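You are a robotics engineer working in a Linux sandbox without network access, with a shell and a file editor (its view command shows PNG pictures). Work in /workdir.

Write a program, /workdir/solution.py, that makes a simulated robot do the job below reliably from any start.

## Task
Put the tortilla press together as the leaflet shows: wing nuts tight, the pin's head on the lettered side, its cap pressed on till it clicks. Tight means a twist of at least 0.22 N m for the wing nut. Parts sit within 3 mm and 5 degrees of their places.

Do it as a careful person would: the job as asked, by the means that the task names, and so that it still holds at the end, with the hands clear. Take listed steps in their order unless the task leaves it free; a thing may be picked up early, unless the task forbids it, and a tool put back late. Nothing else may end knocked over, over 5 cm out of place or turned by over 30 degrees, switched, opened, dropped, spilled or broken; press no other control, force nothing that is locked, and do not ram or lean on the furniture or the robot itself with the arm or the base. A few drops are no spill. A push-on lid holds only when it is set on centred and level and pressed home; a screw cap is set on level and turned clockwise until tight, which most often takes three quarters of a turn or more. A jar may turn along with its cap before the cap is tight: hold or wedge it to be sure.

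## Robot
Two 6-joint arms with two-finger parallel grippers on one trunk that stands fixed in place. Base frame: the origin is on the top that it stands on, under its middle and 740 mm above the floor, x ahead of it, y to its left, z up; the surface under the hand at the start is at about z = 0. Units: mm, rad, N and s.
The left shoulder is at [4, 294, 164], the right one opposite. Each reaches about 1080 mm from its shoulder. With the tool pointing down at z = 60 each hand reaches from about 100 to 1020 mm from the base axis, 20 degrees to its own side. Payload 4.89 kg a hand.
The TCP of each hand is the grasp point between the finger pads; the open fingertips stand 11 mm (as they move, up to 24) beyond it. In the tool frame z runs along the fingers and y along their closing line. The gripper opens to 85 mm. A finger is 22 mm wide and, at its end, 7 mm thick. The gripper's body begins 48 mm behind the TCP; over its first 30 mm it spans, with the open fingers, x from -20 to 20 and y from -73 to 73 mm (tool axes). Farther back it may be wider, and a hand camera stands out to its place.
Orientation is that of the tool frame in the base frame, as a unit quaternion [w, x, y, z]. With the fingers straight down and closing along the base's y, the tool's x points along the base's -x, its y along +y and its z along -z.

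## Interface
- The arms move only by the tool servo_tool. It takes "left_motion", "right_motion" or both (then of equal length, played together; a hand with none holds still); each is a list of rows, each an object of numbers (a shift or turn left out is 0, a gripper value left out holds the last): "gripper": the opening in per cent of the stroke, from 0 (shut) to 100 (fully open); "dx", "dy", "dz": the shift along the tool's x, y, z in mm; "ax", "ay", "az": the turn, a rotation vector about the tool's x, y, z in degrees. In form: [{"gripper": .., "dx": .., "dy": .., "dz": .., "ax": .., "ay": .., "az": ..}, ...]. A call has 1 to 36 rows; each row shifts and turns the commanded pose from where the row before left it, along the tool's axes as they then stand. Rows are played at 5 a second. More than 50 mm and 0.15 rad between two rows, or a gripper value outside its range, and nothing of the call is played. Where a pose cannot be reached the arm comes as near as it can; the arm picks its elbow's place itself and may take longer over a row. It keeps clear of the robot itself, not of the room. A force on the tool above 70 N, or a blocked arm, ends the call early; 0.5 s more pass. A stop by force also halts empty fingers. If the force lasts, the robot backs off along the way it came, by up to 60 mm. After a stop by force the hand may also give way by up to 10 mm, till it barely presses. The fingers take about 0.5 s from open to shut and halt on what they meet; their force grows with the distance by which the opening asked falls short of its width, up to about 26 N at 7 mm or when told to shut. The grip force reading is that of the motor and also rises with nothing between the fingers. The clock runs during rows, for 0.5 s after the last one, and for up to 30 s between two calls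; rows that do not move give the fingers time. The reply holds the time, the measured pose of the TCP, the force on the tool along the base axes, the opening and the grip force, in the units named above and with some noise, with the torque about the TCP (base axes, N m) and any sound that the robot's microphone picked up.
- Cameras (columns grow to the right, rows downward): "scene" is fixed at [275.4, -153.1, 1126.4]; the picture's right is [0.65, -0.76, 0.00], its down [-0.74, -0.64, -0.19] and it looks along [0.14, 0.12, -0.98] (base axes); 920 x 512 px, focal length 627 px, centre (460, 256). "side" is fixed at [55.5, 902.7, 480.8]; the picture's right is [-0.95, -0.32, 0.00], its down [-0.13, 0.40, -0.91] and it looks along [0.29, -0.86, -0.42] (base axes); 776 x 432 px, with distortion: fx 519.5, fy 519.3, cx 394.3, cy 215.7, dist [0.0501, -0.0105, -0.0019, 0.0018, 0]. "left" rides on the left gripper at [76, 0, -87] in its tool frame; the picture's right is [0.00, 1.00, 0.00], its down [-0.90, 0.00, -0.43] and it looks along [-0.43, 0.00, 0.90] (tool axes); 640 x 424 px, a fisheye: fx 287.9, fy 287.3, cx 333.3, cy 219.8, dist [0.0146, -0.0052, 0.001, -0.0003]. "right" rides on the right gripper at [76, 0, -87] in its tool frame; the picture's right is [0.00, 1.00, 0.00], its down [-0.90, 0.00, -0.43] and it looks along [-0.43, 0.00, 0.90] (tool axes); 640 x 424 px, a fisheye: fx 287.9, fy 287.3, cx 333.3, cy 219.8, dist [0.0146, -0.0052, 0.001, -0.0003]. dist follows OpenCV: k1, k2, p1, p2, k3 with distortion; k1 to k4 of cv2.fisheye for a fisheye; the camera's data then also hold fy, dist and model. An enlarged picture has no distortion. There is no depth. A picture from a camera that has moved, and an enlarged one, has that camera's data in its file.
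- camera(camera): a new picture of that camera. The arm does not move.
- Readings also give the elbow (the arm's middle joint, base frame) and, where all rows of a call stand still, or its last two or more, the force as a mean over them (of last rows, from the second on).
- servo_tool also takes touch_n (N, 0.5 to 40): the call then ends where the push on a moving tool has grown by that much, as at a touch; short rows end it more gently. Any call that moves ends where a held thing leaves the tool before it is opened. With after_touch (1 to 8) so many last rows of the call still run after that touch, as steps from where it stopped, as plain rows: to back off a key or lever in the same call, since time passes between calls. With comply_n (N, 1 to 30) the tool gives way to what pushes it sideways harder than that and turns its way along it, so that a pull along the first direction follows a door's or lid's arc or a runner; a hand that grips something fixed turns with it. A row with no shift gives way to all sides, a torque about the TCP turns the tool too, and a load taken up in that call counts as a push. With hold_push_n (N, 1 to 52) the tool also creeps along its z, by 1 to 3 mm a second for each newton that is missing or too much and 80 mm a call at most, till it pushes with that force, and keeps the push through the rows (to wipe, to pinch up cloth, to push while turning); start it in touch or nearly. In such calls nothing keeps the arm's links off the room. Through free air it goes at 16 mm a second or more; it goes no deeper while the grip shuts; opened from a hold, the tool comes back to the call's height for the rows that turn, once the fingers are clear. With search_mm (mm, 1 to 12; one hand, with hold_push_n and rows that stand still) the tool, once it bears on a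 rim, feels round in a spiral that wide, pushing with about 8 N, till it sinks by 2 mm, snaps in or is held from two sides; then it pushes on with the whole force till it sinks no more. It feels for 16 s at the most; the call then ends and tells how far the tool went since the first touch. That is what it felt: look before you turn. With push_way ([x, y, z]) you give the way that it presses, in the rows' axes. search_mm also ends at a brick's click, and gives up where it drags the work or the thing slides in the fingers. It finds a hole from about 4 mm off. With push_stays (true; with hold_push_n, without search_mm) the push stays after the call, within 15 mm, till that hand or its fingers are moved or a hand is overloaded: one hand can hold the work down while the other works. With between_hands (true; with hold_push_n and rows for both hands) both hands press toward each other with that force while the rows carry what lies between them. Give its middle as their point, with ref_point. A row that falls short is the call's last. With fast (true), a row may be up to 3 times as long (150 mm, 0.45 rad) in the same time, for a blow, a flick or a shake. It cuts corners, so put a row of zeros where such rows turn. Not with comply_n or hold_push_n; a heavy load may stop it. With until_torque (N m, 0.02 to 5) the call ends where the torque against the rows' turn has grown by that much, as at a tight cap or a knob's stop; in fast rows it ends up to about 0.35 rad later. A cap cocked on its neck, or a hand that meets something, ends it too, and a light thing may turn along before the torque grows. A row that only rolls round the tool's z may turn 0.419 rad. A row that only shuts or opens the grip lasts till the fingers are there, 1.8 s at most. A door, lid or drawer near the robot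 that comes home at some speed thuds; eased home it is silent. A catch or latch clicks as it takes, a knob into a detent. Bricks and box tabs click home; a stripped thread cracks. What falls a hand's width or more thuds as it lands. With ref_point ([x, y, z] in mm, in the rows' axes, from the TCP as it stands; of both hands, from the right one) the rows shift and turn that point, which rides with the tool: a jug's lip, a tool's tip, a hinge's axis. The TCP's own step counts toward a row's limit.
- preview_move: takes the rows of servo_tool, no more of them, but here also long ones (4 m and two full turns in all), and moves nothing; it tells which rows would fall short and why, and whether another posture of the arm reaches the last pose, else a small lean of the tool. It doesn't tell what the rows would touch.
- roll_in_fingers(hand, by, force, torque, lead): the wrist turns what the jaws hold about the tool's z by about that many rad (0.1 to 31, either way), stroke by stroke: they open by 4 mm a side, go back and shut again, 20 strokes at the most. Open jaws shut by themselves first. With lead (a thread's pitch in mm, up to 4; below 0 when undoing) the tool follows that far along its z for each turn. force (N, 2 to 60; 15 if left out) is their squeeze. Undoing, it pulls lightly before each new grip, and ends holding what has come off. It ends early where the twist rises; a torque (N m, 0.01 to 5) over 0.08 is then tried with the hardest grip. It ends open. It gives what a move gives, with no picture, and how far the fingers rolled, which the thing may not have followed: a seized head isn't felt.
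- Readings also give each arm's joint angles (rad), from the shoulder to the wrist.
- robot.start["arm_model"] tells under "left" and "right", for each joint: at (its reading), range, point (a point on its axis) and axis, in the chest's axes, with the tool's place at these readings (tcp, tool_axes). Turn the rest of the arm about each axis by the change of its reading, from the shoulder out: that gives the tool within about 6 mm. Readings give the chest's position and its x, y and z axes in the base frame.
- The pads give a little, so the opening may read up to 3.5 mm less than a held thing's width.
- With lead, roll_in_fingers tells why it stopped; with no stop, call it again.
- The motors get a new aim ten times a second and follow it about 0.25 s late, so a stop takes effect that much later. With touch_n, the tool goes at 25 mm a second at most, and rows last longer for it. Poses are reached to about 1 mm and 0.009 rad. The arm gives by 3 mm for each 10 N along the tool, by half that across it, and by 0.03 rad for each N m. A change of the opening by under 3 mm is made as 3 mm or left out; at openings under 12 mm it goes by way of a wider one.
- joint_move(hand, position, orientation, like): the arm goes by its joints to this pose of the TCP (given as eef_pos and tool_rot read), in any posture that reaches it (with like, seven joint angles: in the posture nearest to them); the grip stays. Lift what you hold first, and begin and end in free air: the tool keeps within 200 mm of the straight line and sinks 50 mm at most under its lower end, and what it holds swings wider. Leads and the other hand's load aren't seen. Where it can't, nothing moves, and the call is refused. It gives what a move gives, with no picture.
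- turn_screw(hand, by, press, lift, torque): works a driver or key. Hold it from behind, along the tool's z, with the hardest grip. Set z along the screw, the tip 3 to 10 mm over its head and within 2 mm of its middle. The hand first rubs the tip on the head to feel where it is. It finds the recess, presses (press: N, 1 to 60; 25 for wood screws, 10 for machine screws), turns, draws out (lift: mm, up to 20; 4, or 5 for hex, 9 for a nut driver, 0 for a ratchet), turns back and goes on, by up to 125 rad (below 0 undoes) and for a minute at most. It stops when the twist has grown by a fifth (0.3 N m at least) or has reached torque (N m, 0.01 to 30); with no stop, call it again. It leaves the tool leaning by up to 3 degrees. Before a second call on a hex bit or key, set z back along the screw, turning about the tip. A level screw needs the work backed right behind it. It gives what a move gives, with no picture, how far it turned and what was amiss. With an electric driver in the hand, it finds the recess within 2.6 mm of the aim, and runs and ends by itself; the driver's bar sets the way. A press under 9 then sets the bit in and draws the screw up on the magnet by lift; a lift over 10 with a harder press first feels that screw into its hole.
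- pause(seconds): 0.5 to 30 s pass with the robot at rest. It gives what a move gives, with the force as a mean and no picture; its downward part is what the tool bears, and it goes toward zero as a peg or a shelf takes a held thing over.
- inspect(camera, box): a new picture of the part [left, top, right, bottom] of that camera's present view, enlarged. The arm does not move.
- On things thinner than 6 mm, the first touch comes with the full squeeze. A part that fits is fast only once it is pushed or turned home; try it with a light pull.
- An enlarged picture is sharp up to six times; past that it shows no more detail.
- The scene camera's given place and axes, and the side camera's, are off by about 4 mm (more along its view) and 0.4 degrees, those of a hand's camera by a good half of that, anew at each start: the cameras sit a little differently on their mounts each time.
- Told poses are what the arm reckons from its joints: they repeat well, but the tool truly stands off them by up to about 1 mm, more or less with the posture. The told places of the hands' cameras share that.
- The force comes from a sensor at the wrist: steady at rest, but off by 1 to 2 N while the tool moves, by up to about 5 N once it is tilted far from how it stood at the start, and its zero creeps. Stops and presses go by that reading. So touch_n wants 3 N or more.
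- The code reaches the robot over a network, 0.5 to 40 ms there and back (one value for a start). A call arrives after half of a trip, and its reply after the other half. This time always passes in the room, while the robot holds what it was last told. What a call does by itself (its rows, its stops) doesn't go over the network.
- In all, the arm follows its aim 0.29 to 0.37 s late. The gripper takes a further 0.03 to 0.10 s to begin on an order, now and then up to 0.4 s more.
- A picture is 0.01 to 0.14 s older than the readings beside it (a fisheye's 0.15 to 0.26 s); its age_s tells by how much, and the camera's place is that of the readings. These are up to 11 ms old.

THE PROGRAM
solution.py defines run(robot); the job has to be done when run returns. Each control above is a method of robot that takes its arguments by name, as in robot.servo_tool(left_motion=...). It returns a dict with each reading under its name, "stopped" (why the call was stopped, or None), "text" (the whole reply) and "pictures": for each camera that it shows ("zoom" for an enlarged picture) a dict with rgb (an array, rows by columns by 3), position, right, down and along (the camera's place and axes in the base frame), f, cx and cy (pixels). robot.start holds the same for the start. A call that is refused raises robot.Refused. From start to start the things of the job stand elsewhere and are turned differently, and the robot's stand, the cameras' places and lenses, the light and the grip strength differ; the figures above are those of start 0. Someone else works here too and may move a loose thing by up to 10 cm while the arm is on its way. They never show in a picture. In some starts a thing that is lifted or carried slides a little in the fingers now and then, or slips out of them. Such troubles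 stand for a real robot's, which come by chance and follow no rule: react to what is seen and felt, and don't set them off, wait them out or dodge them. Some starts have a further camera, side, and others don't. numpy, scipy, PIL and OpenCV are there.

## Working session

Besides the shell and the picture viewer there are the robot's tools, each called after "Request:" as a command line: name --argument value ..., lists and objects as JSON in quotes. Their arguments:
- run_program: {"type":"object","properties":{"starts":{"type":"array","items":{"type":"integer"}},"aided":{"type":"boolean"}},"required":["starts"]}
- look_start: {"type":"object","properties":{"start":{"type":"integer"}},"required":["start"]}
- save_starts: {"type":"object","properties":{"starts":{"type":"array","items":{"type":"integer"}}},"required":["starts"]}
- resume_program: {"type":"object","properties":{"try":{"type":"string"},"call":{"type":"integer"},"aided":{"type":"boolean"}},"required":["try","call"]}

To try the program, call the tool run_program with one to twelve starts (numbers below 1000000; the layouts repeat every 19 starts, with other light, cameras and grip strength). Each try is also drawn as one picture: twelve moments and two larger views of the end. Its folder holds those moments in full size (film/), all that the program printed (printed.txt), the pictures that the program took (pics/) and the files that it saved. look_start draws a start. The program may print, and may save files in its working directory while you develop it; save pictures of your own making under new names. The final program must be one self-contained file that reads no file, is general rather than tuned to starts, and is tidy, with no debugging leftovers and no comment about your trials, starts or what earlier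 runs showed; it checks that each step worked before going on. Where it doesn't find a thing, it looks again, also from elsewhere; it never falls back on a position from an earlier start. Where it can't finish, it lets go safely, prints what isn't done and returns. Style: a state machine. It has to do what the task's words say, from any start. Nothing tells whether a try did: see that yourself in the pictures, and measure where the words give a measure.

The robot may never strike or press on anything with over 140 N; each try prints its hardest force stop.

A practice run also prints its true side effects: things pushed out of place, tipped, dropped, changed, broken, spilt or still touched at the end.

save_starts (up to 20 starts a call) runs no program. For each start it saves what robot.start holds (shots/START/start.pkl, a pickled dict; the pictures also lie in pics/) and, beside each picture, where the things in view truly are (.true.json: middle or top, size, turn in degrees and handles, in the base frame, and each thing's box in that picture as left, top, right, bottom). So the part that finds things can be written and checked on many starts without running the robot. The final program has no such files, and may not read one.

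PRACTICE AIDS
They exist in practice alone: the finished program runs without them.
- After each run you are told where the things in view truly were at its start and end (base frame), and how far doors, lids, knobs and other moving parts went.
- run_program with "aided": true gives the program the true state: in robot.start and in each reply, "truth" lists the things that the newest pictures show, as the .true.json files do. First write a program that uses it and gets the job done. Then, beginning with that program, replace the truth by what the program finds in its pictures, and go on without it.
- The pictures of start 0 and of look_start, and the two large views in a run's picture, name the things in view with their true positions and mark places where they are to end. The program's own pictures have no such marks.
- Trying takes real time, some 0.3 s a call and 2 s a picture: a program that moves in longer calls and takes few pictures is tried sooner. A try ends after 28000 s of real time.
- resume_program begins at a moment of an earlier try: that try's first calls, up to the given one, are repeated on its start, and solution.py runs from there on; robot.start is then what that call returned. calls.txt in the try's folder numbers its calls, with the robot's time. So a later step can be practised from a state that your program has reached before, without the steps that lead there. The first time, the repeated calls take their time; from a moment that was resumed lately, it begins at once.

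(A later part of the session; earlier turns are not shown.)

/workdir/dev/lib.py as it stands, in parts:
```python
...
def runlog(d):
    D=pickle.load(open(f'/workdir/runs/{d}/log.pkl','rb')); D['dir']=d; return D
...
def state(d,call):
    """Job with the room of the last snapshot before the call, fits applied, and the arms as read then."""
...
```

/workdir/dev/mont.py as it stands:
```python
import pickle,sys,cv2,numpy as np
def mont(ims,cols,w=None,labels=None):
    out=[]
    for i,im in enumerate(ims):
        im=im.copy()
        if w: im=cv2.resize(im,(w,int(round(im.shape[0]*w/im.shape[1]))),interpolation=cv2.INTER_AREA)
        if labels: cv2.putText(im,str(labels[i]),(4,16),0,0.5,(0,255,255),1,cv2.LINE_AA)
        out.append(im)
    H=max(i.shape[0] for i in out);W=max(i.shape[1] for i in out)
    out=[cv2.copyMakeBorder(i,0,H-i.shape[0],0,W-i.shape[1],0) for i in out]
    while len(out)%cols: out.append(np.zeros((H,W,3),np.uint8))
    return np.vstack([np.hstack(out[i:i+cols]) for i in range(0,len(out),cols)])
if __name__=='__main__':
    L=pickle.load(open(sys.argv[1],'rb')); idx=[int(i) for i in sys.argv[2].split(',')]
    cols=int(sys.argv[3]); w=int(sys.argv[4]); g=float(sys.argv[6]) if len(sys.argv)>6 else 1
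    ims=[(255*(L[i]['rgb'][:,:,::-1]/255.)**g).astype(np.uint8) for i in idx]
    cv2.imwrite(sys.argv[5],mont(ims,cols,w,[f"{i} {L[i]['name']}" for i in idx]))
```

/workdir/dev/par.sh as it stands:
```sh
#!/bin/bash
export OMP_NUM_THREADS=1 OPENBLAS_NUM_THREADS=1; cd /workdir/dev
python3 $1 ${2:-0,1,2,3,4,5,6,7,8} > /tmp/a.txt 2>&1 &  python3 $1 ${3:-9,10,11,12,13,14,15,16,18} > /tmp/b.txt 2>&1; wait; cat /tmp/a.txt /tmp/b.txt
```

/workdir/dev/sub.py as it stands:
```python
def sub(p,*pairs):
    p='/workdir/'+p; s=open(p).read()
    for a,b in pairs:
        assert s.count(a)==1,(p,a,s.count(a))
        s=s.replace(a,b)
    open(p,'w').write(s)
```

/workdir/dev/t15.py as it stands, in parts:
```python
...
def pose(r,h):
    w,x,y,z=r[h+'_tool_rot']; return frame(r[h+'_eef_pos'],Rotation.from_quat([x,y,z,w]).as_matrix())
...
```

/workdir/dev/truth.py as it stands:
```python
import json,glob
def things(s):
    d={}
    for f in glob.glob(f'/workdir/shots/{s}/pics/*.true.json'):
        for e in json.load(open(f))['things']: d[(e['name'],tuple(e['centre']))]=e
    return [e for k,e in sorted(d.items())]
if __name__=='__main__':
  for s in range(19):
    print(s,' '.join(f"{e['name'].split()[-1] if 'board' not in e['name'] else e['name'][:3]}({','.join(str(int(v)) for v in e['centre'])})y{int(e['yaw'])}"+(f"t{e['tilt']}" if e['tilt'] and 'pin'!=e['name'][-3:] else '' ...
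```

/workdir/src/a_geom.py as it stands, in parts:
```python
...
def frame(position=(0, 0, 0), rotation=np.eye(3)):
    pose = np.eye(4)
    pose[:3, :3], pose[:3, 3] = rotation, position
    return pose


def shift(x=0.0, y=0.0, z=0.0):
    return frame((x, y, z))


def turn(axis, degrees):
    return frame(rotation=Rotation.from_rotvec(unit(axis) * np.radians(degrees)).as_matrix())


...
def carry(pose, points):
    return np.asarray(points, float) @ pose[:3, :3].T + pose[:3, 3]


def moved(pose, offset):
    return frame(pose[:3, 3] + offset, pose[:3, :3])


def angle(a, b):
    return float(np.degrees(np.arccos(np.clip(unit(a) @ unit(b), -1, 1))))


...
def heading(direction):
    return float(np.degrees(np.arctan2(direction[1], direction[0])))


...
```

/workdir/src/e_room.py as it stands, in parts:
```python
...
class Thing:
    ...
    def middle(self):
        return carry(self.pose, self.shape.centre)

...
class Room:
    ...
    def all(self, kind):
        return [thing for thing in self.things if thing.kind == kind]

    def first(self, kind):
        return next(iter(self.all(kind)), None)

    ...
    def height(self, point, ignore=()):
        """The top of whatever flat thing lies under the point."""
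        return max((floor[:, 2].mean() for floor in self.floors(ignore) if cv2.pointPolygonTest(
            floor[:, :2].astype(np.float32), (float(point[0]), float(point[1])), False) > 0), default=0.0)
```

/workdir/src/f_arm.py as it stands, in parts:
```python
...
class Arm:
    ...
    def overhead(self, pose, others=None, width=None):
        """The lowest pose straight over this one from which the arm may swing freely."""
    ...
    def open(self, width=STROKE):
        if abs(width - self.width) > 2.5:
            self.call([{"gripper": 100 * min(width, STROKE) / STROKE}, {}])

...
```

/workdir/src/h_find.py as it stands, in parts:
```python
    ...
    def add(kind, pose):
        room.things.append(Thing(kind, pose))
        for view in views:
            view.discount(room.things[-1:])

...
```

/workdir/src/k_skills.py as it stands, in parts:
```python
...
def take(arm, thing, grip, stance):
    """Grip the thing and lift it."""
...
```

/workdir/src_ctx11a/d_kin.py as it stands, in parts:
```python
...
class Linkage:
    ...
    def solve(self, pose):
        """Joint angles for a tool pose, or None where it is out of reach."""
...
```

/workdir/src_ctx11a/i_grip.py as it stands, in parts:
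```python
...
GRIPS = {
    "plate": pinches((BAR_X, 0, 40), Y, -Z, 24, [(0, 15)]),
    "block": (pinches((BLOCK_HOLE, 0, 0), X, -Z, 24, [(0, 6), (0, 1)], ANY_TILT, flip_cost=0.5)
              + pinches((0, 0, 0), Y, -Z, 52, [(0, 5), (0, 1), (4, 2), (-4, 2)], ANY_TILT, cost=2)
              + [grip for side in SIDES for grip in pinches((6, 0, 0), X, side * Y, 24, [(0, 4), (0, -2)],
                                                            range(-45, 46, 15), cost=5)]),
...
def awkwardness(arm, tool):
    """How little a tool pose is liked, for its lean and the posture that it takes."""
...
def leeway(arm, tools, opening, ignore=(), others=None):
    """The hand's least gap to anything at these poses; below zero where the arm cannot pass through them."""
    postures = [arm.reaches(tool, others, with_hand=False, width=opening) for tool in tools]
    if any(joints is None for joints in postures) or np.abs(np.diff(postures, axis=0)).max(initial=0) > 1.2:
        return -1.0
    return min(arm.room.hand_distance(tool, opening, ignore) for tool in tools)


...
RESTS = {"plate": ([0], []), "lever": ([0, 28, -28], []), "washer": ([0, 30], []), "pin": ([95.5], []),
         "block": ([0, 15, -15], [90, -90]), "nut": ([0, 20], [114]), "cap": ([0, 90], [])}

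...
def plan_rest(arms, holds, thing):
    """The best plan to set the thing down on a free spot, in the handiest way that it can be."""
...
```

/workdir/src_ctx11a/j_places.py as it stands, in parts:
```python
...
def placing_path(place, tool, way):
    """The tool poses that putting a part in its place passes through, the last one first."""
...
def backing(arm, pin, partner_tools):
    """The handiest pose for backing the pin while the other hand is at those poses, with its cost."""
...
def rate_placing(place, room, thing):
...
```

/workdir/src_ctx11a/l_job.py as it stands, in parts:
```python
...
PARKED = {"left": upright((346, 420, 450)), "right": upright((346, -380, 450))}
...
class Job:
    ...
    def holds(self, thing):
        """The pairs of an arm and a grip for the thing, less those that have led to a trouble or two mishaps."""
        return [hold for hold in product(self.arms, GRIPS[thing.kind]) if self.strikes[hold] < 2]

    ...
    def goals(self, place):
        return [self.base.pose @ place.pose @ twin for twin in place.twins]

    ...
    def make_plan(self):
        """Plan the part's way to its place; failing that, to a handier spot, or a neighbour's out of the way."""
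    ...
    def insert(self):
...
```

```bash
cd /workdir/dev && cat > t61.py <<'EOF'
from lib import *
for d,n in [('049_start55',486),('050_start74',690)]:
    job=state(d,n); room=job.room; th=job.thing; place=job.place
    for a in job.arms:
        a.joints=a.linkage.solve(PARKED[a.name]); a.pose=PARKED[a.name]
    print(d,[(t.kind,t.pose[:3,3].round(1).tolist(),round(heading(t.pose[:3,0]),1)) for t in room.things if t.kind in('base','leaflet','pin','cap')],room.front,room.right)
    way=job.way; rate=rate_placing(place,room,th); C=Counter(); ok=[]
    for arm in job.arms:
        for gi,grip in enumerate(GRIPS['cap']):
            for goal in job.goals(place):
                tool=goal@grip.tool
                if awkwardness(arm,tool)==np.inf: C[arm.name,'awk']+=1; continue
                path=placing_path(place,tool,way)
                if arm.overhead(path[-1],width=grip.width) is None: C[arm.name,'overhead']+=1; continue
                lw=leeway(arm,path,grip.width+4,[th])
                if lw<=.25: C[arm.name,'leeway' if lw!=-1 else 'arm']+=1; continue
                b=backing(arm.partner,room.first('pin'),[moved(tool,5*way),path[-1]])[0]
                if b==np.inf: C[arm.name,'backing']+=1; continue
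                C[arm.name,'ok']+=1; ok.append((arm.name,gi,round(grip.cost,1),round(awkwardness(arm,tool),1),round(lw,1),round(b,1),tool[:3,2].round(2).tolist(),tool[:3,0].round(2).tolist()))
    print(C); print(*ok[:40],sep='\n')
EOF
OMP_NUM_THREADS=1 python3 t61.py
```

```text
049_start55 [('base', [395.1, 50.5, 0.1], -88.2), ('leaflet', [523.5, 57.5, 0.4], 0.8), ('pin', [343.9, 176.9, 91.6], 108.4), ('cap', [220.1, 0.9, 1.0], 0.8)] 748.0 -588.0
Counter({('left', 'awk'): 5330, ('right', 'awk'): 5324, ('left', 'leeway'): 668, ('right', 'leeway'): 500, ('right', 'arm'): 342, ('left', 'ok'): 234, ('right', 'ok'): 216, ('left', 'arm'): 200, ('right', 'overhead'): 186, ('left', 'overhead'): 94, ('left', 'backing'): 50, ('right', 'backing'): 8})
('left', 32, 0.0, np.float64(2.2), 1.7, np.float64(1.1), [-0.5, -0.02, -0.87], [0.87, 0.03, -0.5])
('left', 32, 0.0, np.float64(2.7), 1.7, np.float64(2.3), [-0.51, 0.21, -0.84], [0.86, 0.16, -0.48])
('left', 35, 2.1, np.float64(2.2), 2.9, np.float64(1.1), [-0.5, -0.02, -0.87], [0.87, 0.03, -0.5])
('left', 37, 3.5, np.float64(2.2), 3.7, np.float64(1.1), [-0.5, -0.02, -0.87], [0.87, 0.03, -0.5])
('left', 37, 3.5, np.float64(2.7), 0.8, np.float64(2.3), [-0.51, 0.21, -0.84], [0.86, 0.16, -0.48])
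('left', 39, 4.9, np.float64(4.2), 0.3, np.float64(0.8), [-0.49, -0.45, -0.75], [0.87, -0.22, -0.43])
('left', 39, 4.9, np.float64(2.2), 0.3, np.float64(1.1), [-0.5, -0.02, -0.87], [0.87, 0.03, -0.5])
('left', 39, 4.9, np.float64(2.7), 0.3, np.float64(2.3), [-0.51, 0.21, -0.84], [0.86, 0.16, -0.48])
('left', 40, 0.6, np.float64(6.7), 1.8, np.float64(1.1), [-0.23, -0.84, -0.48], [0.97, -0.19, -0.13])
('left', 40, 0.6, np.float64(5.2), 1.8, np.float64(1.1), [-0.24, -0.69, -0.68], [0.97, -0.15, -0.18])
('left', 40, 0.6, np.float64(4.1), 1.8, np.float64(1.1), [-0.24, -0.49, -0.84], [0.97, -0.1, -0.22])
('left', 40, 0.6, np.float64(1.7), 1.5, np.float64(1.1), [-0.26, -0.01, -0.97], [0.97, 0.03, -0.26])
('left', 40, 0.6, np.float64(2.2), 1.6, np.float64(1.1), [-0.27, 0.24, -0.93], [0.96, 0.1, -0.25])
('left', 40, 0.6, np.float64(3.1), 1.8, np.float64(1.1), [-0.27, 0.47, -0.84], [0.96, 0.16, -0.22])
('left', 40, 0.6, np.float64(4.3), 1.8, np.float64(2.3), [-0.28, 0.67, -0.68], [0.96, 0.21, -0.18])
('left', 40, 0.6, np.float64(5.6), 1.6, np.float64(2.3), [-0.29, 0.83, -0.48], [0.96, 0.25, -0.13])
('left', 43, 2.7, np.float64(6.7), 4.6, np.float64(1.1), [-0.23, -0.84, -0.48], [0.97, -0.19, -0.13])
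('left', 43, 2.7, np.float64(5.2), 4.6, np.float64(1.1), [-0.24, -0.69, -0.68], [0.97, -0.15, -0.18])
('left', 43, 2.7, np.float64(4.1), 4.7, np.float64(1.1), [-0.24, -0.49, -0.84], [0.97, -0.1, -0.22])
('left', 43, 2.7, np.float64(1.7), 3.9, np.float64(1.1), [-0.26, -0.01, -0.97], [0.97, 0.03, -0.26])
('left', 43, 2.7, np.float64(2.2), 4.0, np.float64(1.1), [-0.27, 0.24, -0.93], [0.96, 0.1, -0.25])
('left', 43, 2.7, np.float64(3.1), 4.3, np.float64(1.1), [-0.27, 0.47, -0.84], [0.96, 0.16, -0.22])
('left', 43, 2.7, np.float64(4.3), 4.3, np.float64(2.3), [-0.28, 0.67, -0.68], [0.96, 0.21, -0.18])
('left', 43, 2.7, np.float64(5.6), 1.6, np.float64(2.3), [-0.29, 0.83, -0.48], [0.96, 0.25, -0.13])
('left', 45, 4.1, np.float64(6.7), 4.2, np.float64(1.1), [-0.23, -0.84, -0.48], [0.97, -0.19, -0.13])
('left', 45, 4.1, np.float64(5.2), 3.9, np.float64(1.1), [-0.24, -0.69, -0.68], [0.97, -0.15, -0.18])
('left', 45, 4.1, np.float64(4.1), 4.0, np.float64(1.1), [-0.24, -0.49, -0.84], [0.97, -0.1, -0.22])
('left', 45, 4.1, np.float64(1.7), 3.5, np.float64(1.1), [-0.26, -0.01, -0.97], [0.97, 0.03, -0.26])
('left', 45, 4.1, np.float64(2.2), 3.6, np.float64(1.1), [-0.27, 0.24, -0.93], [0.96, 0.1, -0.25])
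('left', 45, 4.1, np.float64(3.1), 3.9, np.float64(1.1), [-0.27, 0.47, -0.84], [0.96, 0.16, -0.22])
('left', 45, 4.1, np.float64(4.3), 4.2, np.float64(2.3), [-0.28, 0.67, -0.68], [0.96, 0.21, -0.18])
('left', 45, 4.1, np.float64(5.6), 1.6, np.float64(2.3), [-0.29, 0.83, -0.48], [0.96, 0.25, -0.13])
('left', 48, 1.2, np.float64(7.3), 2.5, np.float64(1.1), [0.03, -0.87, -0.5], [1.0, 0.03, 0.0])
('left', 48, 1.2, np.float64(5.7), 2.5, np.float64(1.1), [0.02, -0.71, -0.71], [1.0, 0.03, 0.0])
('left', 48, 1.2, np.float64(2.7), 2.5, np.float64(2.2), [0.01, -0.26, -0.97], [1.0, 0.03, 0.0])
('left', 48, 1.2, np.float64(1.5), 2.5, np.float64(2.2), [0.0, -0.0, -1.0], [1.0, 0.03, 0.0])
('left', 48, 1.2, np.float64(2.1), 2.5, np.float64(2.2), [-0.01, 0.26, -0.97], [1.0, 0.03, 0.0])
('left', 48, 1.2, np.float64(3.1), 2.5, np.float64(3.2), [-0.02, 0.5, -0.87], [1.0, 0.03, 0.0])
('left', 48, 1.2, np.float64(4.4), 2.5, np.float64(3.2), [-0.02, 0.71, -0.71], [1.0, 0.03, 0.0])
('left', 48, 1.2, np.float64(5.9), 1.4, np.float64(3.2), [-0.03, 0.87, -0.5], [1.0, 0.03, 0.0])
050_start74 [('base', [397.1, 50.8, -0.2], -89.3), ('leaflet', [523.3, 47.2, 1.3], 0.5), ('pin', [348.1, 178.6, 91.2], -169.8), ('cap', [219.7, -0.3, 0.1], 2.2)] 744.0 -584.0
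Counter({('right', 'awk'): 5342, ('left', 'awk'): 5334, ('left', 'leeway'): 668, ('right', 'leeway'): 524, ('right', 'arm'): 356, ('left', 'ok'): 216, ('left', 'arm'): 212, ('right', 'ok'): 202, ('right', 'overhead'): 144, ('left', 'overhead'): 94, ('left', 'backing'): 52, ('right', 'backing'): 8})
('left', 32, 0.0, np.float64(2.3), 1.7, np.float64(1.1), [-0.5, -0.01, -0.87], [0.87, 0.01, -0.5])
('left', 39, 4.9, np.float64(2.3), 0.3, np.float64(1.1), [-0.5, -0.01, -0.87], [0.87, 0.01, -0.5])
('left', 39, 4.9, np.float64(2.7), 0.3, np.float64(2.3), [-0.5, 0.22, -0.84], [0.86, 0.14, -0.48])
('left', 40, 0.6, np.float64(6.7), 1.8, np.float64(0.9), [-0.25, -0.84, -0.48], [0.97, -0.21, -0.13])
('left', 40, 0.6, np.float64(5.2), 1.8, np.float64(1.1), [-0.25, -0.69, -0.68], [0.97, -0.17, -0.18])
('left', 40, 0.6, np.float64(4.0), 1.8, np.float64(1.1), [-0.25, -0.49, -0.84], [0.97, -0.12, -0.22])
('left', 40, 0.6, np.float64(1.7), 1.5, np.float64(1.1), [-0.26, -0.0, -0.97], [0.97, 0.01, -0.26])
('left', 40, 0.6, np.float64(2.3), 1.6, np.float64(1.1), [-0.26, 0.25, -0.93], [0.97, 0.08, -0.25])
('left', 40, 0.6, np.float64(3.1), 1.8, np.float64(1.1), [-0.26, 0.48, -0.84], [0.96, 0.14, -0.22])
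('left', 40, 0.6, np.float64(4.3), 1.8, np.float64(2.3), [-0.27, 0.68, -0.68], [0.96, 0.2, -0.18])
('left', 40, 0.6, np.float64(5.7), 1.8, np.float64(2.3), [-0.27, 0.83, -0.48], [0.96, 0.24, -0.13])
('left', 43, 2.7, np.float64(6.7), 1.5, np.float64(0.9), [-0.25, -0.84, -0.48], [0.97, -0.21, -0.13])
('left', 43, 2.7, np.float64(5.2), 4.6, np.float64(1.1), [-0.25, -0.69, -0.68], [0.97, -0.17, -0.18])
('left', 43, 2.7, np.float64(4.0), 4.7, np.float64(1.1), [-0.25, -0.49, -0.84], [0.97, -0.12, -0.22])
('left', 43, 2.7, np.float64(1.7), 3.9, np.float64(1.1), [-0.26, -0.0, -0.97], [0.97, 0.01, -0.26])
('left', 43, 2.7, np.float64(2.3), 4.0, np.float64(1.1), [-0.26, 0.25, -0.93], [0.97, 0.08, -0.25])
('left', 43, 2.7, np.float64(3.2), 4.3, np.float64(1.1), [-0.26, 0.48, -0.84], [0.96, 0.14, -0.22])
('left', 43, 2.7, np.float64(4.3), 4.3, np.float64(2.3), [-0.27, 0.68, -0.68], [0.96, 0.2, -0.18])
('left', 43, 2.7, np.float64(5.7), 0.9, np.float64(2.3), [-0.27, 0.83, -0.48], [0.96, 0.24, -0.13])
('left', 45, 4.1, np.float64(6.6), 2.5, np.float64(0.9), [-0.25, -0.84, -0.48], [0.97, -0.21, -0.13])
('left', 45, 4.1, np.float64(5.2), 3.9, np.float64(1.1), [-0.25, -0.69, -0.68], [0.97, -0.17, -0.18])
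('left', 45, 4.1, np.float64(4.0), 4.0, np.float64(1.1), [-0.25, -0.49, -0.84], [0.97, -0.12, -0.22])
('left', 45, 4.1, np.float64(1.7), 3.5, np.float64(1.1), [-0.26, -0.0, -0.97], [0.97, 0.01, -0.26])
('left', 45, 4.1, np.float64(2.3), 3.6, np.float64(1.1), [-0.26, 0.25, -0.93], [0.97, 0.08, -0.25])
('left', 45, 4.1, np.float64(3.2), 3.9, np.float64(1.1), [-0.26, 0.48, -0.84], [0.96, 0.14, -0.22])
('left', 45, 4.1, np.float64(4.3), 4.2, np.float64(2.3), [-0.27, 0.68, -0.68], [0.96, 0.2, -0.18])
('left', 45, 4.1, np.float64(5.7), 1.9, np.float64(2.3), [-0.27, 0.83, -0.48], [0.96, 0.24, -0.13])
('left', 48, 1.2, np.float64(7.3), 2.5, np.float64(1.1), [0.01, -0.87, -0.5], [1.0, 0.01, 0.0])
('left', 48, 1.2, np.float64(5.6), 2.5, np.float64(1.1), [0.01, -0.71, -0.71], [1.0, 0.01, 0.0])
('left', 48, 1.2, np.float64(1.5), 2.5, np.float64(2.2), [0.0, -0.0, -1.0], [1.0, 0.01, 0.0])
('left', 48, 1.2, np.float64(2.1), 2.5, np.float64(2.2), [-0.0, 0.26, -0.97], [1.0, 0.01, 0.0])
('left', 48, 1.2, np.float64(3.1), 2.5, np.float64(3.2), [-0.01, 0.5, -0.87], [1.0, 0.01, 0.0])
('left', 48, 1.2, np.float64(4.4), 2.5, np.float64(3.2), [-0.01, 0.71, -0.71], [1.0, 0.01, 0.0])
('left', 48, 1.2, np.float64(6.0), 2.5, np.float64(3.2), [-0.01, 0.87, -0.5], [1.0, 0.01, 0.0])
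('left', 51, 3.3, np.float64(7.3), 4.9, np.float64(1.1), [0.01, -0.87, -0.5], [1.0, 0.01, 0.0])
('left', 51, 3.3, np.float64(5.6), 5.5, np.float64(1.1), [0.01, -0.71, -0.71], [1.0, 0.01, 0.0])
('left', 51, 3.3, np.float64(1.5), 5.5, np.float64(2.2), [0.0, -0.0, -1.0], [1.0, 0.01, 0.0])
('left', 51, 3.3, np.float64(2.1), 5.5, np.float64(2.2), [-0.0, 0.26, -0.97], [1.0, 0.01, 0.0])
('left', 51, 3.3, np.float64(3.1), 5.5, np.float64(3.2), [-0.01, 0.5, -0.87], [1.0, 0.01, 0.0])
('left', 51, 3.3, np.float64(4.5), 5.5, np.float64(3.2), [-0.01, 0.71, -0.71], [1.0, 0.01, 0.0])
```

```bash
cd /workdir/dev && cat > t62.py <<'EOF'
from lib import *
RESTS['cap']=([90,0],[])
runs=sorted(os.path.basename(d) for d in glob.glob('/workdir/runs/0[45][90]_start*') if os.path.basename(d)[:3] in('049','050'))[::-1][:19]
for d in runs[int(sys.argv[1])::2]:
    n=[int(l.split()[2]) for l in open(f'/workdir/runs/{d}/trace.txt') if l.startswith('make_plan')]
    n0=[int(l.split()[2]) for l in open(f'/workdir/runs/{d}/trace.txt') if l.startswith('inspect') and 'pin cap' in l][0]
    n=[k for k in n if k>n0][0]
    job=state(d,n); th=job.thing; job.park=lambda a:None
    for a in job.arms:
        a.joints=a.linkage.solve(PARKED[a.name]); a.pose=PARKED[a.name]; a.width=85
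    t0=time.time(); p=plan_rest(job.arms,job.holds(th),th); t1=time.time()
    if not p: print(d,'no rest'); continue
    out=f"{d} {th.kind} from {th.middle.round()} z{th.pose[2,2]:.1f} {p.arm.name} take {angle(p.take.tool[:3,2],-Z):.0f} put {angle(p.put.tool[:3,2],-Z):.0f} to {p.put.part[:3,3].round()} z{p.put.part[2,2]:.1f} {t1-t0:.0f}s"
    th.pose=p.put.part; r=job.make_plan(); p=job.plan
    print(out,'->',r.__name__,p and f"{p.arm.name} take {p.take.cost:.1f}/{angle(p.take.tool[:3,2],-Z):.0f} put {p.put.cost:.1f}/{angle(p.put.tool[:3,2],-Z):.0f}",f'{time.time()-t1:.0f}s',flush=True)
EOF
./par.sh t62.py 0 1
```

```text
050_start74 cap from [ 528. -266.    9.] z1.0 right take 46 put 45 to [ 463. -221.   20.] z0.0 21s -> sight_place right take 2.2/15 put 4.7/15 15s
050_start72 cap from [181. -99.  10.] z1.0 right take 60 put 30 to [ 478. -275.   10.] z0.0 19s -> sight_place right take 1.3/15 put 4.4/15 4s
050_start70 cap from [ 278. -245.   20.] z1.0 right take 58 put 30 to [ 528. -300.   10.] z0.0 20s -> sight_place right take 1.3/15 put 4.6/15 4s
050_start68 cap from [ 283. -393.    8.] z1.0 right take 61 put 30 to [ 528. -300.   10.] z0.0 12s -> sight_place right take 1.3/15 put 4.6/15 4s
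050_start66 cap from [ 254. -321.   19.] z1.0 right take 60 put 30 to [ 503. -350.   10.] z0.0 19s -> sight_place right take 1.3/15 put 4.2/15 4s
050_start64 cap from [ 429. -354.   19.] z1.0 right take 60 put 30 to [ 528. -375.   10.] z0.0 7s -> sight_place right take 1.3/15 put 4.1/15 5s
049_start62 cap from [ 461. -169.   19.] z1.0 right take 60 put 30 to [ 478. -225.   20.] z0.0 27s -> sight_place right take 1.2/15 put 4.7/15 6s
049_start60 cap from [ 388. -489.   11.] z-0.0 right take 15 put 15 to [227.   4.  10.] z0.0 2s -> sight_place right take 1.2/15 put 4.3/15 8s
049_start58 cap from [ 426. -111.   11.] z0.0 right take 1 put 0 to [ 528. -325.   10.] z0.0 2s -> sight_place right take 1.3/15 put 3.5/15 3s
049_start56 cap from [ 460. -383.    9.] z1.0 right take 60 put 30 to [ 528. -300.   10.] z0.0 11s -> sight_place right take 1.3/15 put 4.8/15 4s
050_start73 cap from [ 252. -120.   13.] z0.8 left take 25 put 30 to [503. 300.  20.] z0.0 2s -> sight_place left take 1.2/15 put 5.0/15 5s
050_start71 cap from [ 205. -113.   10.] z1.0 right take 62 put 30 to [ 528. -300.   10.] z0.0 15s -> sight_place right take 1.3/15 put 4.8/15 4s
050_start69 cap from [ 421. -329.   18.] z1.0 right take 59 put 30 to [ 527. -454.   10.] z0.0 12s -> sight_place right take 1.2/15 put 4.3/15 3s
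050_start67 cap from [ 238. -118.   10.] z1.0 left take 60 put 30 to [170.  -8.  10.] z0.0 14s -> sight_place left take 1.3/15 put 5.2/15 14s
050_start65 cap from [ 169. -184.    9.] z1.0 right take 60 put 30 to [170.   8.  10.] z0.0 20s -> sight_place right take 1.3/15 put 4.2/15 9s
050_start63 cap from [ 417. -292.   19.] z1.0 right take 59 put 30 to [ 503. -300.   10.] z0.0 18s -> sight_place right take 1.2/15 put 4.5/15 4s
049_start61 cap from [ 459. -325.   10.] z1.0 right take 30 put 30 to [ 470. -250.    0.] z1.0 14s -> sight_place right take 2.9/45 put 4.2/45 7s
049_start59 cap from [ 531. -263.   10.] z1.0 right take 44 put 45 to [ 527. -296.   10.] z0.0 21s -> sight_place right take 1.3/15 put 4.7/15 4s
049_start57 cap from [ 375. -402.    9.] z1.0 right take 60 put 30 to [ 528. -300.   10.] z0.0 12s -> sight_place right take 1.3/15 put 4.7/15 3s
```

```bash
cd /workdir/dev && python3 - <<'EOF'
import sys; sys.path.insert(0,'.')
from sub import sub
import os; os.chdir('/workdir')
sub('src/i_grip.py',('"cap": ([0, 90], [])','"cap": ([90, 0], [])'))
EOF
python3 calls.py 050_start74 504 515; python3 calls.py 049_start58 518 528;  python3 - <<'EOF'
from lib import *
for d,n in(('050_start74',511),('050_start74',513),('049_start58',468),('049_start58',470)):
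    print([c[3]['text'] for c in runlog(d)['calls'] if c[0]==n][0][:900]); print()
EOF
cat > t63.py <<'EOF'
from lib import *
runs=sorted(os.path.basename(d) for d in glob.glob('/workdir/runs/0[45][90]_start*') if os.path.basename(d)[:3] in('049','050'))[::-1][:19]
def righted(job,th,pose):
    if th.kind in('block','nut','washer','lever') and .8<abs(pose[2,2])<.999:
        mid=carry(pose,th.shape.centre); ax=np.cross(pose[:3,2]*np.sign(pose[2,2]),Z); R=turn(ax,angle(pose[:3,2]*np.sign(pose[2,2]),Z))@frame(rotation=pose[:3,:3])@shift(*-th.shape.centre)
        pose=moved(R,(*mid[:2],job.room.height(mid,[th])-carry(R,th.shape.corners)[:,2].min()))
    return pose
for d in runs[int(sys.argv[1])::2]:
    L=open(f'/workdir/runs/{d}/trace.txt').read().split('\n'); seen=set(); name=None; out=[]; t0=time.time()
    for l in L:
        if l.startswith('inspect'): name=l.split('mem=')[1].split(' ',1)[1]
        if l.startswith('make_plan') and name not in seen and 'cap' not in name and 'plain' not in name:
            seen.add(name); job=state(d,int(l.split()[2])); th=job.thing; job.park=lambda a:None
            for a in job.arms: a.joints=a.linkage.solve(PARKED[a.name]); a.pose=PARKED[a.name]; a.width=85
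            p=plan_rest(job.arms,job.holds(th),th); k=0; r=None
            while p and k<5:
                th.pose=righted(job,th,p.put.part); k+=1; r=job.make_plan().__name__
                if r!='pick' or job.thing is not th: break
                p=job.plan
            out.append(f"{th.kind}:{k}{'' if r=='sight_place' else '!'+str(r)}")
    print(d,*out,f'{time.time()-t0:.0f}s',flush=True)
EOF
./par.sh t63.py 0 1
```

```text
504 l 18 cmd [-82.72 463.05  27.43] got [-82.5 462.4  27.1] at [263.4, 174.9, 112.2] -178 F [-0.2, -0.5, 0.6] 21.7 []  
508 l 4 cmd [4.77 0.91 0.14] got [ 5.3  1.3 -0.1] at [268.7, 176.2, 112.1] -178 F [0.0, -0.2, 0.0] 21.7 []  
509 l 7 cmd [-0.42 -0.36  0.07] got [-0.9 -1.  -0.3] at [267.8, 175.2, 111.8] -178 F [-0.1, -0.3, -0.1] 21.7 []  
510 l 7 cmd [0.25 0.39 0.3 ] got [0.7 0.6 0.7] at [268.5, 175.8, 112.5] -178 F [0.0, -0.1, 0.2] 21.7 []  
511 l 36 cmd [53.76  1.38  0.01] got [ 2.9  0.1 -0.4] at [271.4, 175.9, 112.1] -178 F [-0.1, 0.0, -0.3] 21.7 ['touch_']  STOP
512 l 4 cmd [-0.5  -0.01 -0.  ] got [-0.1  0.   0. ] at [271.3, 175.9, 112.1] -178 F [-0.2, 0.2, -0.3] 21.7 []  
513 l 2 cmd [0. 0. 0.] got [78.7  2.  -1.1] at [350.0, 177.9, 111.0] -179 F [0.2, -0.2, 0.7] 22.0 ['hold_p', 'search', 'push_w']  
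514 l 2 cmd [0. 0. 0.] got [ 0.1 -0.1 -0.1] at [350.1, 177.8, 110.9] -179 F [0.1, -0.2, 0.6] 30.8 [] [36.470588235294116] 
515 l 8 cmd [ 0.01 -0.63 45.  ] got [ 0.  -0.7 45.4] at [350.1, 177.1, 156.3] -179 F [-0.2, 0.2, 0.0] 30.8 []  
518 l 36 cmd [139.97 432.58  87.16] got [140.1 433.3  86.2] at [487.3, 146.7, 172.1] 85 F [0.2, 0.0, -0.4] 21.5 []  
519 l 6 cmd [ -0.28  -0.09 -60.  ] got [  0.3  -0.2 -60. ] at [487.6, 146.5, 112.1] 85 F [-0.1, 0.0, 0.1] 21.5 []  
523 l 4 cmd [-0.77 -5.14  0.93] got [-0.8 -4.8  0.9] at [486.8, 141.7, 113.0] 86 F [-0.2, 0.2, -0.2] 21.5 []  
524 l 7 cmd [-0.58 -0.15 -0.19] got [-0.8 -0.3 -0.2] at [486.0, 141.4, 112.8] 86 F [-0.1, 0.5, -0.1] 21.5 []  
525 l 36 cmd [ -4.67 -53.77   0.02] got [ -4.6 -54.3   0.7] at [481.4, 87.1, 113.5] 86 F [0.1, 0.5, 0.2] 21.5 ['touch_']  
526 l 18 cmd [ -2.21 -25.39   0.01] got [ -1.6 -22.7   0.3] at [479.8, 64.4, 113.8] 86 F [0.4, 0.9, 1.3] 21.5 ['touch_']  STOP
527 l 4 cmd [ 0.04  0.5  -0.  ] got [0. 0. 0.] at [479.8, 64.4, 113.8] 86 F [0.0, 0.7, 0.9] 21.5 []  
528 l 2 cmd [0. 0. 0.] got [-0.1  0.   0. ] at [479.7, 64.4, 113.8] 86 F [-0.1, 0.6, 0.1] 30.7 [] [36.470588235294116] 
t: 1018.9
left_eef_pos: [271.4, 175.9, 112.1]
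left_tool_rot: [0.001, 1.0, 0.014, 0.002]
left_wrist_force: [-0.1, 0.0, -0.3]
left_wrist_torque: [0.02, -0.03, -0.01]
left_width: 21.7
left_gripper_force: 23.1
left_joint angles: [0.429, -0.326, 0.0, 2.471, 2.149, 1.571, -2.684]
left_elbow: [-67.1, 470.0, 566.8]
right_eef_pos: [346.3, -380.1, 450.6]
right_tool_rot: [0.0, -0.004, 1.0, 0.0]
right_wrist_force: [-0.4, 0.4, -0.3]
right_wrist_torque: [-0.04, -0.07, 0.0]
right_width: 85.1
right_gripper_force: 0.1
right_joint angles: [-0.344, -0.501, 0.0, 1.663, 1.162, 1.571, -0.349]
right_elbow: [-130.1, -344.8, 536.9]
left joints allow a turn about the tool's z of: [0.349, -5.585]
chest position: [-0.0, -0.1, 163.9]
chest axes: [[1.0, 0.0, 0.0], [0.0, 1.0, 0.0], [0.0, 0.0, 1.0]]
stopped in row 5 (left hand): the force on the tool changed by as much as was asked; the commanded pose now lies on the r

t: 1043.5
left_eef_pos: [350.0, 177.9, 111.0]
left_tool_rot: [-0.007, 1.0, 0.006, -0.006]
left_wrist_force: [0.2, -0.2, 0.7]
left_mean force: [-2.16, -0.46, 0.65]
left_wrist_torque: [0.04, 0.02, 0.0]
left_width: 22.0
left_gripper_force: 23.2
left_joint angles: [0.339, -0.14, 0.0, 2.339, 2.182, 1.58, -2.791]
left_elbow: [2.2, 433.0, 585.0]
right_eef_pos: [346.3, -380.1, 450.6]
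right_tool_rot: [0.0, -0.004, 1.0, 0.0]
right_wrist_force: [-0.4, 0.2, -0.2]
right_mean force: [-0.53, 0.54, -0.31]
right_wrist_torque: [-0.01, -0.05, -0.02]
right_width: 85.1
right_gripper_force: 0.1
right_joint angles: [-0.344, -0.501, 0.0, 1.663, 1.162, 1.571, -0.349]
right_elbow: [-130.1, -344.8, 536.9]
left joints allow a turn about the tool's z of: [0.175, -5.76]
the left tool went since the first touch: [3.9, 0.3, -1.0]
chest position: [-0.0, -0.1, 163.9]
chest axes: [[1.0, 0.0, 0.0], [0.0, 1.0, 0.0], [0.0, 0

t: 974.8
left_eef_pos: [484.0, 142.3, 110.9]
left_tool_rot: [-0.004, -0.679, 0.734, -0.005]
left_wrist_force: [0.2, 0.4, -0.2]
left_wrist_torque: [-0.03, 0.03, 0.04]
left_width: 21.5
left_gripper_force: 21.7
left_joint angles: [0.307, 0.166, 0.0, 2.033, 2.203, 1.56, 1.799]
left_elbow: [125.0, 391.9, 582.9]
right_eef_pos: [344.9, -379.5, 449.9]
right_tool_rot: [0.0, 0.0, 1.0, 0.0]
right_wrist_force: [1.5, 0.2, -0.1]
right_wrist_torque: [-0.01, 0.23, 0.01]
right_width: 84.7
right_gripper_force: 0.0
right_joint angles: [-0.344, -0.503, 0.0, 1.665, 1.161, 1.571, -0.344]
right_elbow: [-131.0, -344.1, 536.2]
left joints allow a turn about the tool's z of: [4.712, -1.222]
chest position: [0.0, -0.0, 163.9]
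chest axes: [[1.0, 0.0, 0.0], [0.0, 1.0, 0.0], [0.0, 0.0, 1.0]]
stopped in row 5 (left hand): the force on the tool changed by as much as was asked; the commanded pose now lies on the row's l

t: 996.7
left_eef_pos: [481.2, 75.1, 111.9]
left_tool_rot: [-0.004, -0.678, 0.735, 0.002]
left_wrist_force: [0.0, 1.3, 0.0]
left_mean force: [0.59, 4.99, -0.18]
left_wrist_torque: [-0.11, -0.02, 0.03]
left_width: 21.5
left_gripper_force: 22.2
left_joint angles: [0.435, 0.25, 0.0, 1.922, 2.166, 1.566, 1.925]
left_elbow: [151.8, 369.0, 575.9]
right_eef_pos: [344.9, -379.5, 450.0]
right_tool_rot: [0.0, 0.0, 1.0, 0.0]
right_wrist_force: [1.0, 0.2, 0.1]
right_mean force: [1.28, 0.34, 0.05]
right_wrist_torque: [0.0, 0.16, 0.02]
right_width: 84.7
right_gripper_force: 0.0
right_joint angles: [-0.344, -0.503, 0.0, 1.665, 1.161, 1.571, -0.344]
right_elbow: [-131.0, -344.1, 536.2]
left joints allow a turn about the tool's z of: [4.887, -1.047]
the left tool went since the first touch: [-2.9, -66.7, 0.9]
chest position: [0.0, -0.0, 163.9]
chest axes: [[1.0, 0.0, 0.0], [0.0, 1.0, 0.0], [0.0, 0.0, 1.0

050_start74 plate:1 block:1 pin:1 nut:1 lever:1 pin:1 15s
050_start72 plate:1 block:1 pin:1 nut:1 lever:1 pin:1 13s
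050_start70 plate:1 pin:5!pick washer:1!draw_out nut:1 lever:1 pin:1 35s
050_start68 plate:1 pin:5!pick washer:1!draw_out nut:1 lever:1 pin:1 33s
050_start66 plate:1 block:1 pin:1 nut:2 lever:1 pin:1 27s
050_start64 plate:1 block:1 pin:1 nut:1 lever:1 cap:1 33s
049_start62 plate:1 pin:5!pick washer:1!draw_out nut:1 lever:1 pin:1 36s
049_start60 plate:1 block:1 pin:1 cap:0!None lever:1 pin:1 23s
049_start58 plate:1 block:1 pin:1 nut:1 lever:1 pin:1 13s
049_start56 plate:1 nut:1 pin:1 nut:1 lever:1 pin:1 15s
050_start73 plate:1 block:1 pin:1 nut:1 lever:1 pin:1 14s
050_start71 plate:1 block:1 pin:1 nut:1 lever:1 pin:1 11s
050_start69 plate:1 block:1 pin:1 nut:1 lever:1 pin:1 13s
050_start67 plate:1 block:1 pin:1 nut:1 lever:1 pin:1 14s
050_start65 plate:1 pin:5!pick washer:1!draw_out nut:1 lever:1 pin:1 31s
050_start63 plate:1 block:1 pin:1 nut:1 lever:1 pin:1 11s
049_start61 plate:1 block:1 pin:5!pick nut:1 lever:1 pin:1 30s
049_start59 plate:1 block:1 pin:1 nut:1 lever:1 pin:1 15s
049_start57 plate:1 block:1 pin:1 nut:1 lever:1 pin:1 15s
```

```bash
cd /workdir/dev && python3 - <<'EOF'
s=open('t63.py').read()
s=s.replace("th=job.thing; job.park","th=job.thing=max((t for t in job.room.all(job.place.kind) if t not in job.placed),key=lambda t:-np.linalg.norm(t.middle-[e for e in runlog(d)['log'] if e['what']=='fit' and e['kind']==t.kind and e['n']<=int(l.split()[2])][-1]['pose'][:3,3])); job.park")
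s=s.replace("'cap' not in name and 'plain' not in name","'cap' not in name")
s=s.replace("""'!'+str(r)}")""","""'!'+str(r)+str(th.middle.round())}")""")
open('t63.py','w').write(s)
EOF
./par.sh t63.py 0 1
```

```text
050_start74 plate:1 block:1 block:1 washer:1!draw_out[220.   0.   1.] washer:1!draw_out[220.   0.   1.] nut:1 nut:1 lever:1 pin:1 59s
050_start72 plate:1 block:1 block:1 washer:1 washer:1 nut:1 nut:1 lever:1 pin:1 37s
050_start70 plate:1 block:1 block:1 washer:1!draw_out[195.   0.   1.] washer:1!draw_out[195.   0.   1.] nut:1 nut:1 lever:1 pin:1 54s
050_start68 plate:1 block:1 block:1 washer:1!draw_out[195.   0.   1.] washer:1!draw_out[195.   0.   1.] nut:1 nut:1 lever:1 pin:1 55s
050_start66 plate:1 block:1 block:1 washer:1 washer:1 nut:1 nut:2 lever:1 pin:1 47s
050_start64 plate:1 block:2 block:1 washer:1 washer:1 nut:1 nut:1 lever:1 pin:1 46s
049_start62 plate:1 block:1 block:1 washer:1!draw_out[170.  25.   1.] washer:1!draw_out[170.  25.   1.] nut:1 nut:1 lever:1 pin:1 58s
049_start60 plate:1 block:1 block:1 washer:1!draw_out[220.   0.   1.] washer:1 nut:1 nut:1 lever:1 pin:1 43s
049_start58 plate:1 block:1 block:1 washer:1 washer:1 nut:1 nut:1 lever:1 pin:1 38s
049_start56 plate:1 block:1 block:1 washer:1 washer:1 nut:1 nut:1 lever:1 pin:1 38s
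050_start73 plate:1 block:2 block:1 washer:1 washer:1 nut:1 nut:1 lever:1 pin:1 43s
050_start71 plate:1 block:1 block:1 washer:1 washer:1 nut:1 nut:1 lever:1 pin:1 36s
050_start69 plate:1 block:1 block:1 washer:1 washer:1 nut:1 nut:1 lever:1 pin:1 37s
050_start67 plate:1 block:2 block:1 washer:1!draw_out[170.   0.   1.] washer:1!draw_out[170.   0.   1.] nut:1 nut:1 lever:1 pin:1 62s
050_start65 plate:1 block:1 block:1 washer:1!draw_out[ 470. -350.    1.] washer:1!draw_out[ 470. -350.    1.] nut:1 nut:1 lever:1 pin:1 51s
050_start63 plate:1 block:1 block:1 washer:1 washer:1 nut:1 nut:1 lever:1 pin:1 34s
049_start61 plate:1 block:1 block:1 washer:1!draw_out[ 470. -250.    1.] washer:1!draw_out[ 470. -250.    1.] nut:1 nut:1 lever:1 pin:1 58s
049_start59 plate:1 block:1 block:1 washer:1 washer:1 nut:1 nut:1 lever:1 pin:1 40s
049_start57 plate:1 block:1 block:1 washer:1!draw_out[195.   0.   1.] washer:1!draw_out[195.   0.   1.] nut:1 nut:1 lever:1 pin:1 63s
```

```bash
cd /workdir/dev && cat t10.py; ls
```

```text
from fake import *
import lib
g=load(); globals().update({k:v for k,v in g.items() if not k.startswith('__')})
cv2.setNumThreads(1)
def scene(s):
    d=DATA[s]; tap,room,arms=setup(Fake(s))
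    th,room.front,room.right=pickle.load(open(f'/tmp/room{s}.pkl','rb'))
    room.things=[Thing(*t) for t in th if t[0] not in('base',)]+[Thing(*true_pose(truths(d,'base')[0]))]
    room.things+=[Thing(*t) for t in pickle.load(open(f'/tmp/small{s}.pkl','rb'))]
    for a,y in zip(arms,(420,-380)): a.pose=upright((346,y,450)); a.joints=a.linkage.solve(a.pose)
    return tap,room,arms
def desc(p):
    return f"{p.arm.name[0]} w{p.grip.width} g{p.grip.cost:.0f} t{p.take.cost:.1f}/{angle(p.take.tool[:3,2],-Z):.0f} p{p.put.cost:.1f}/{angle(p.put.tool[:3,2],-Z):.0f}"
if __name__=='__main__':
  for s in map(int,sys.argv[1].split(',')):
    tap,room,arms=scene(s); base=room.first('base'); used=[]; out=f'{s} '; t0=time.time()
    for pl in press_places():
        th=[t for t in room.all(pl.kind) if t not in used][0]; used.append(th)
        for k in range(3):
            p=plan_move(th,list(product(arms,[g for g in GRIPS[pl.kind] if fit_for_placing(pl.kind,g)])),lies_of(th),rate_taking,[base.pose@pl.pose@t for t in pl.twins],rate_placing(pl,room,th))
            if p: break
            q=plan_rest(arms,list(product(arms,GRIPS[th.kind])),th)
            if not q: break
            out+=f'|STAGE{angle(q.put.part[:3,2],Z):.0f}@{q.put.part[:2,3].round()} '+desc(q); th.pose=q.put.part
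            if th.kind in('nut','block') and angle(th.pose[:3,2],Z)<30: th.pose=shift(*th.pose[:3,3])@turn(Z,heading(th.pose[:3,0]))
        out+=f'|{pl.kind[:2]} '+(desc(p) if p and (p.grip.cost+p.take.cost+p.put.cost>9 or len(sys.argv)>2) else p.arm.name[0] if p else 'NONE')
        th.pose=base.pose@pl.pose
    print(out,round(time.time()-t0),flush=True)
brief.sh
build.sh
calls.py
e1.py
e2.py
ex1.py
ex2.py
ex3.py
ex4.py
ex_base.py
fake.py
harness.py
inj.py
inj2.py
lib.py
m1.py
m2.py
m3.py
m4.py
m5.py
m6.py
m7.py
meas.py
mk.py
mont.py
near.py
par.pkl
par.sh
par2.pkl
show.py
sub.py
t1.py
t10.py
t11.py
t12.py
t13.py
t14.py
t15.py
t16.py
t17.py
t18.py
t19.py
t2.py
t20.py
t21.py
t22.py
t23.py
t24.py
t25.py
t26.py
t27.py
t28.py
t29.py
t3.py
t30.py
t31.py
t32.py
t33.py
t34.py
t35.py
t36.py
t37.py
t38.py
t39.py
t4.py
t40.py
t41.py
t42.py
t43.py
t44.py
t45.py
t46.py
t47.py
t48.py
t49.py
t5.py
t50.py
t51.py
t52.py
t53.py
t54.py
t55.py
t56.py
t57.py
t58.py
t59.py
t6.py
t60.py
t61.py
t62.py
t63.py
t7.py
t8.py
t9.py
truth.py
w.sh
x1.py
x2.py
x3.py
x4.py
x5.py
```

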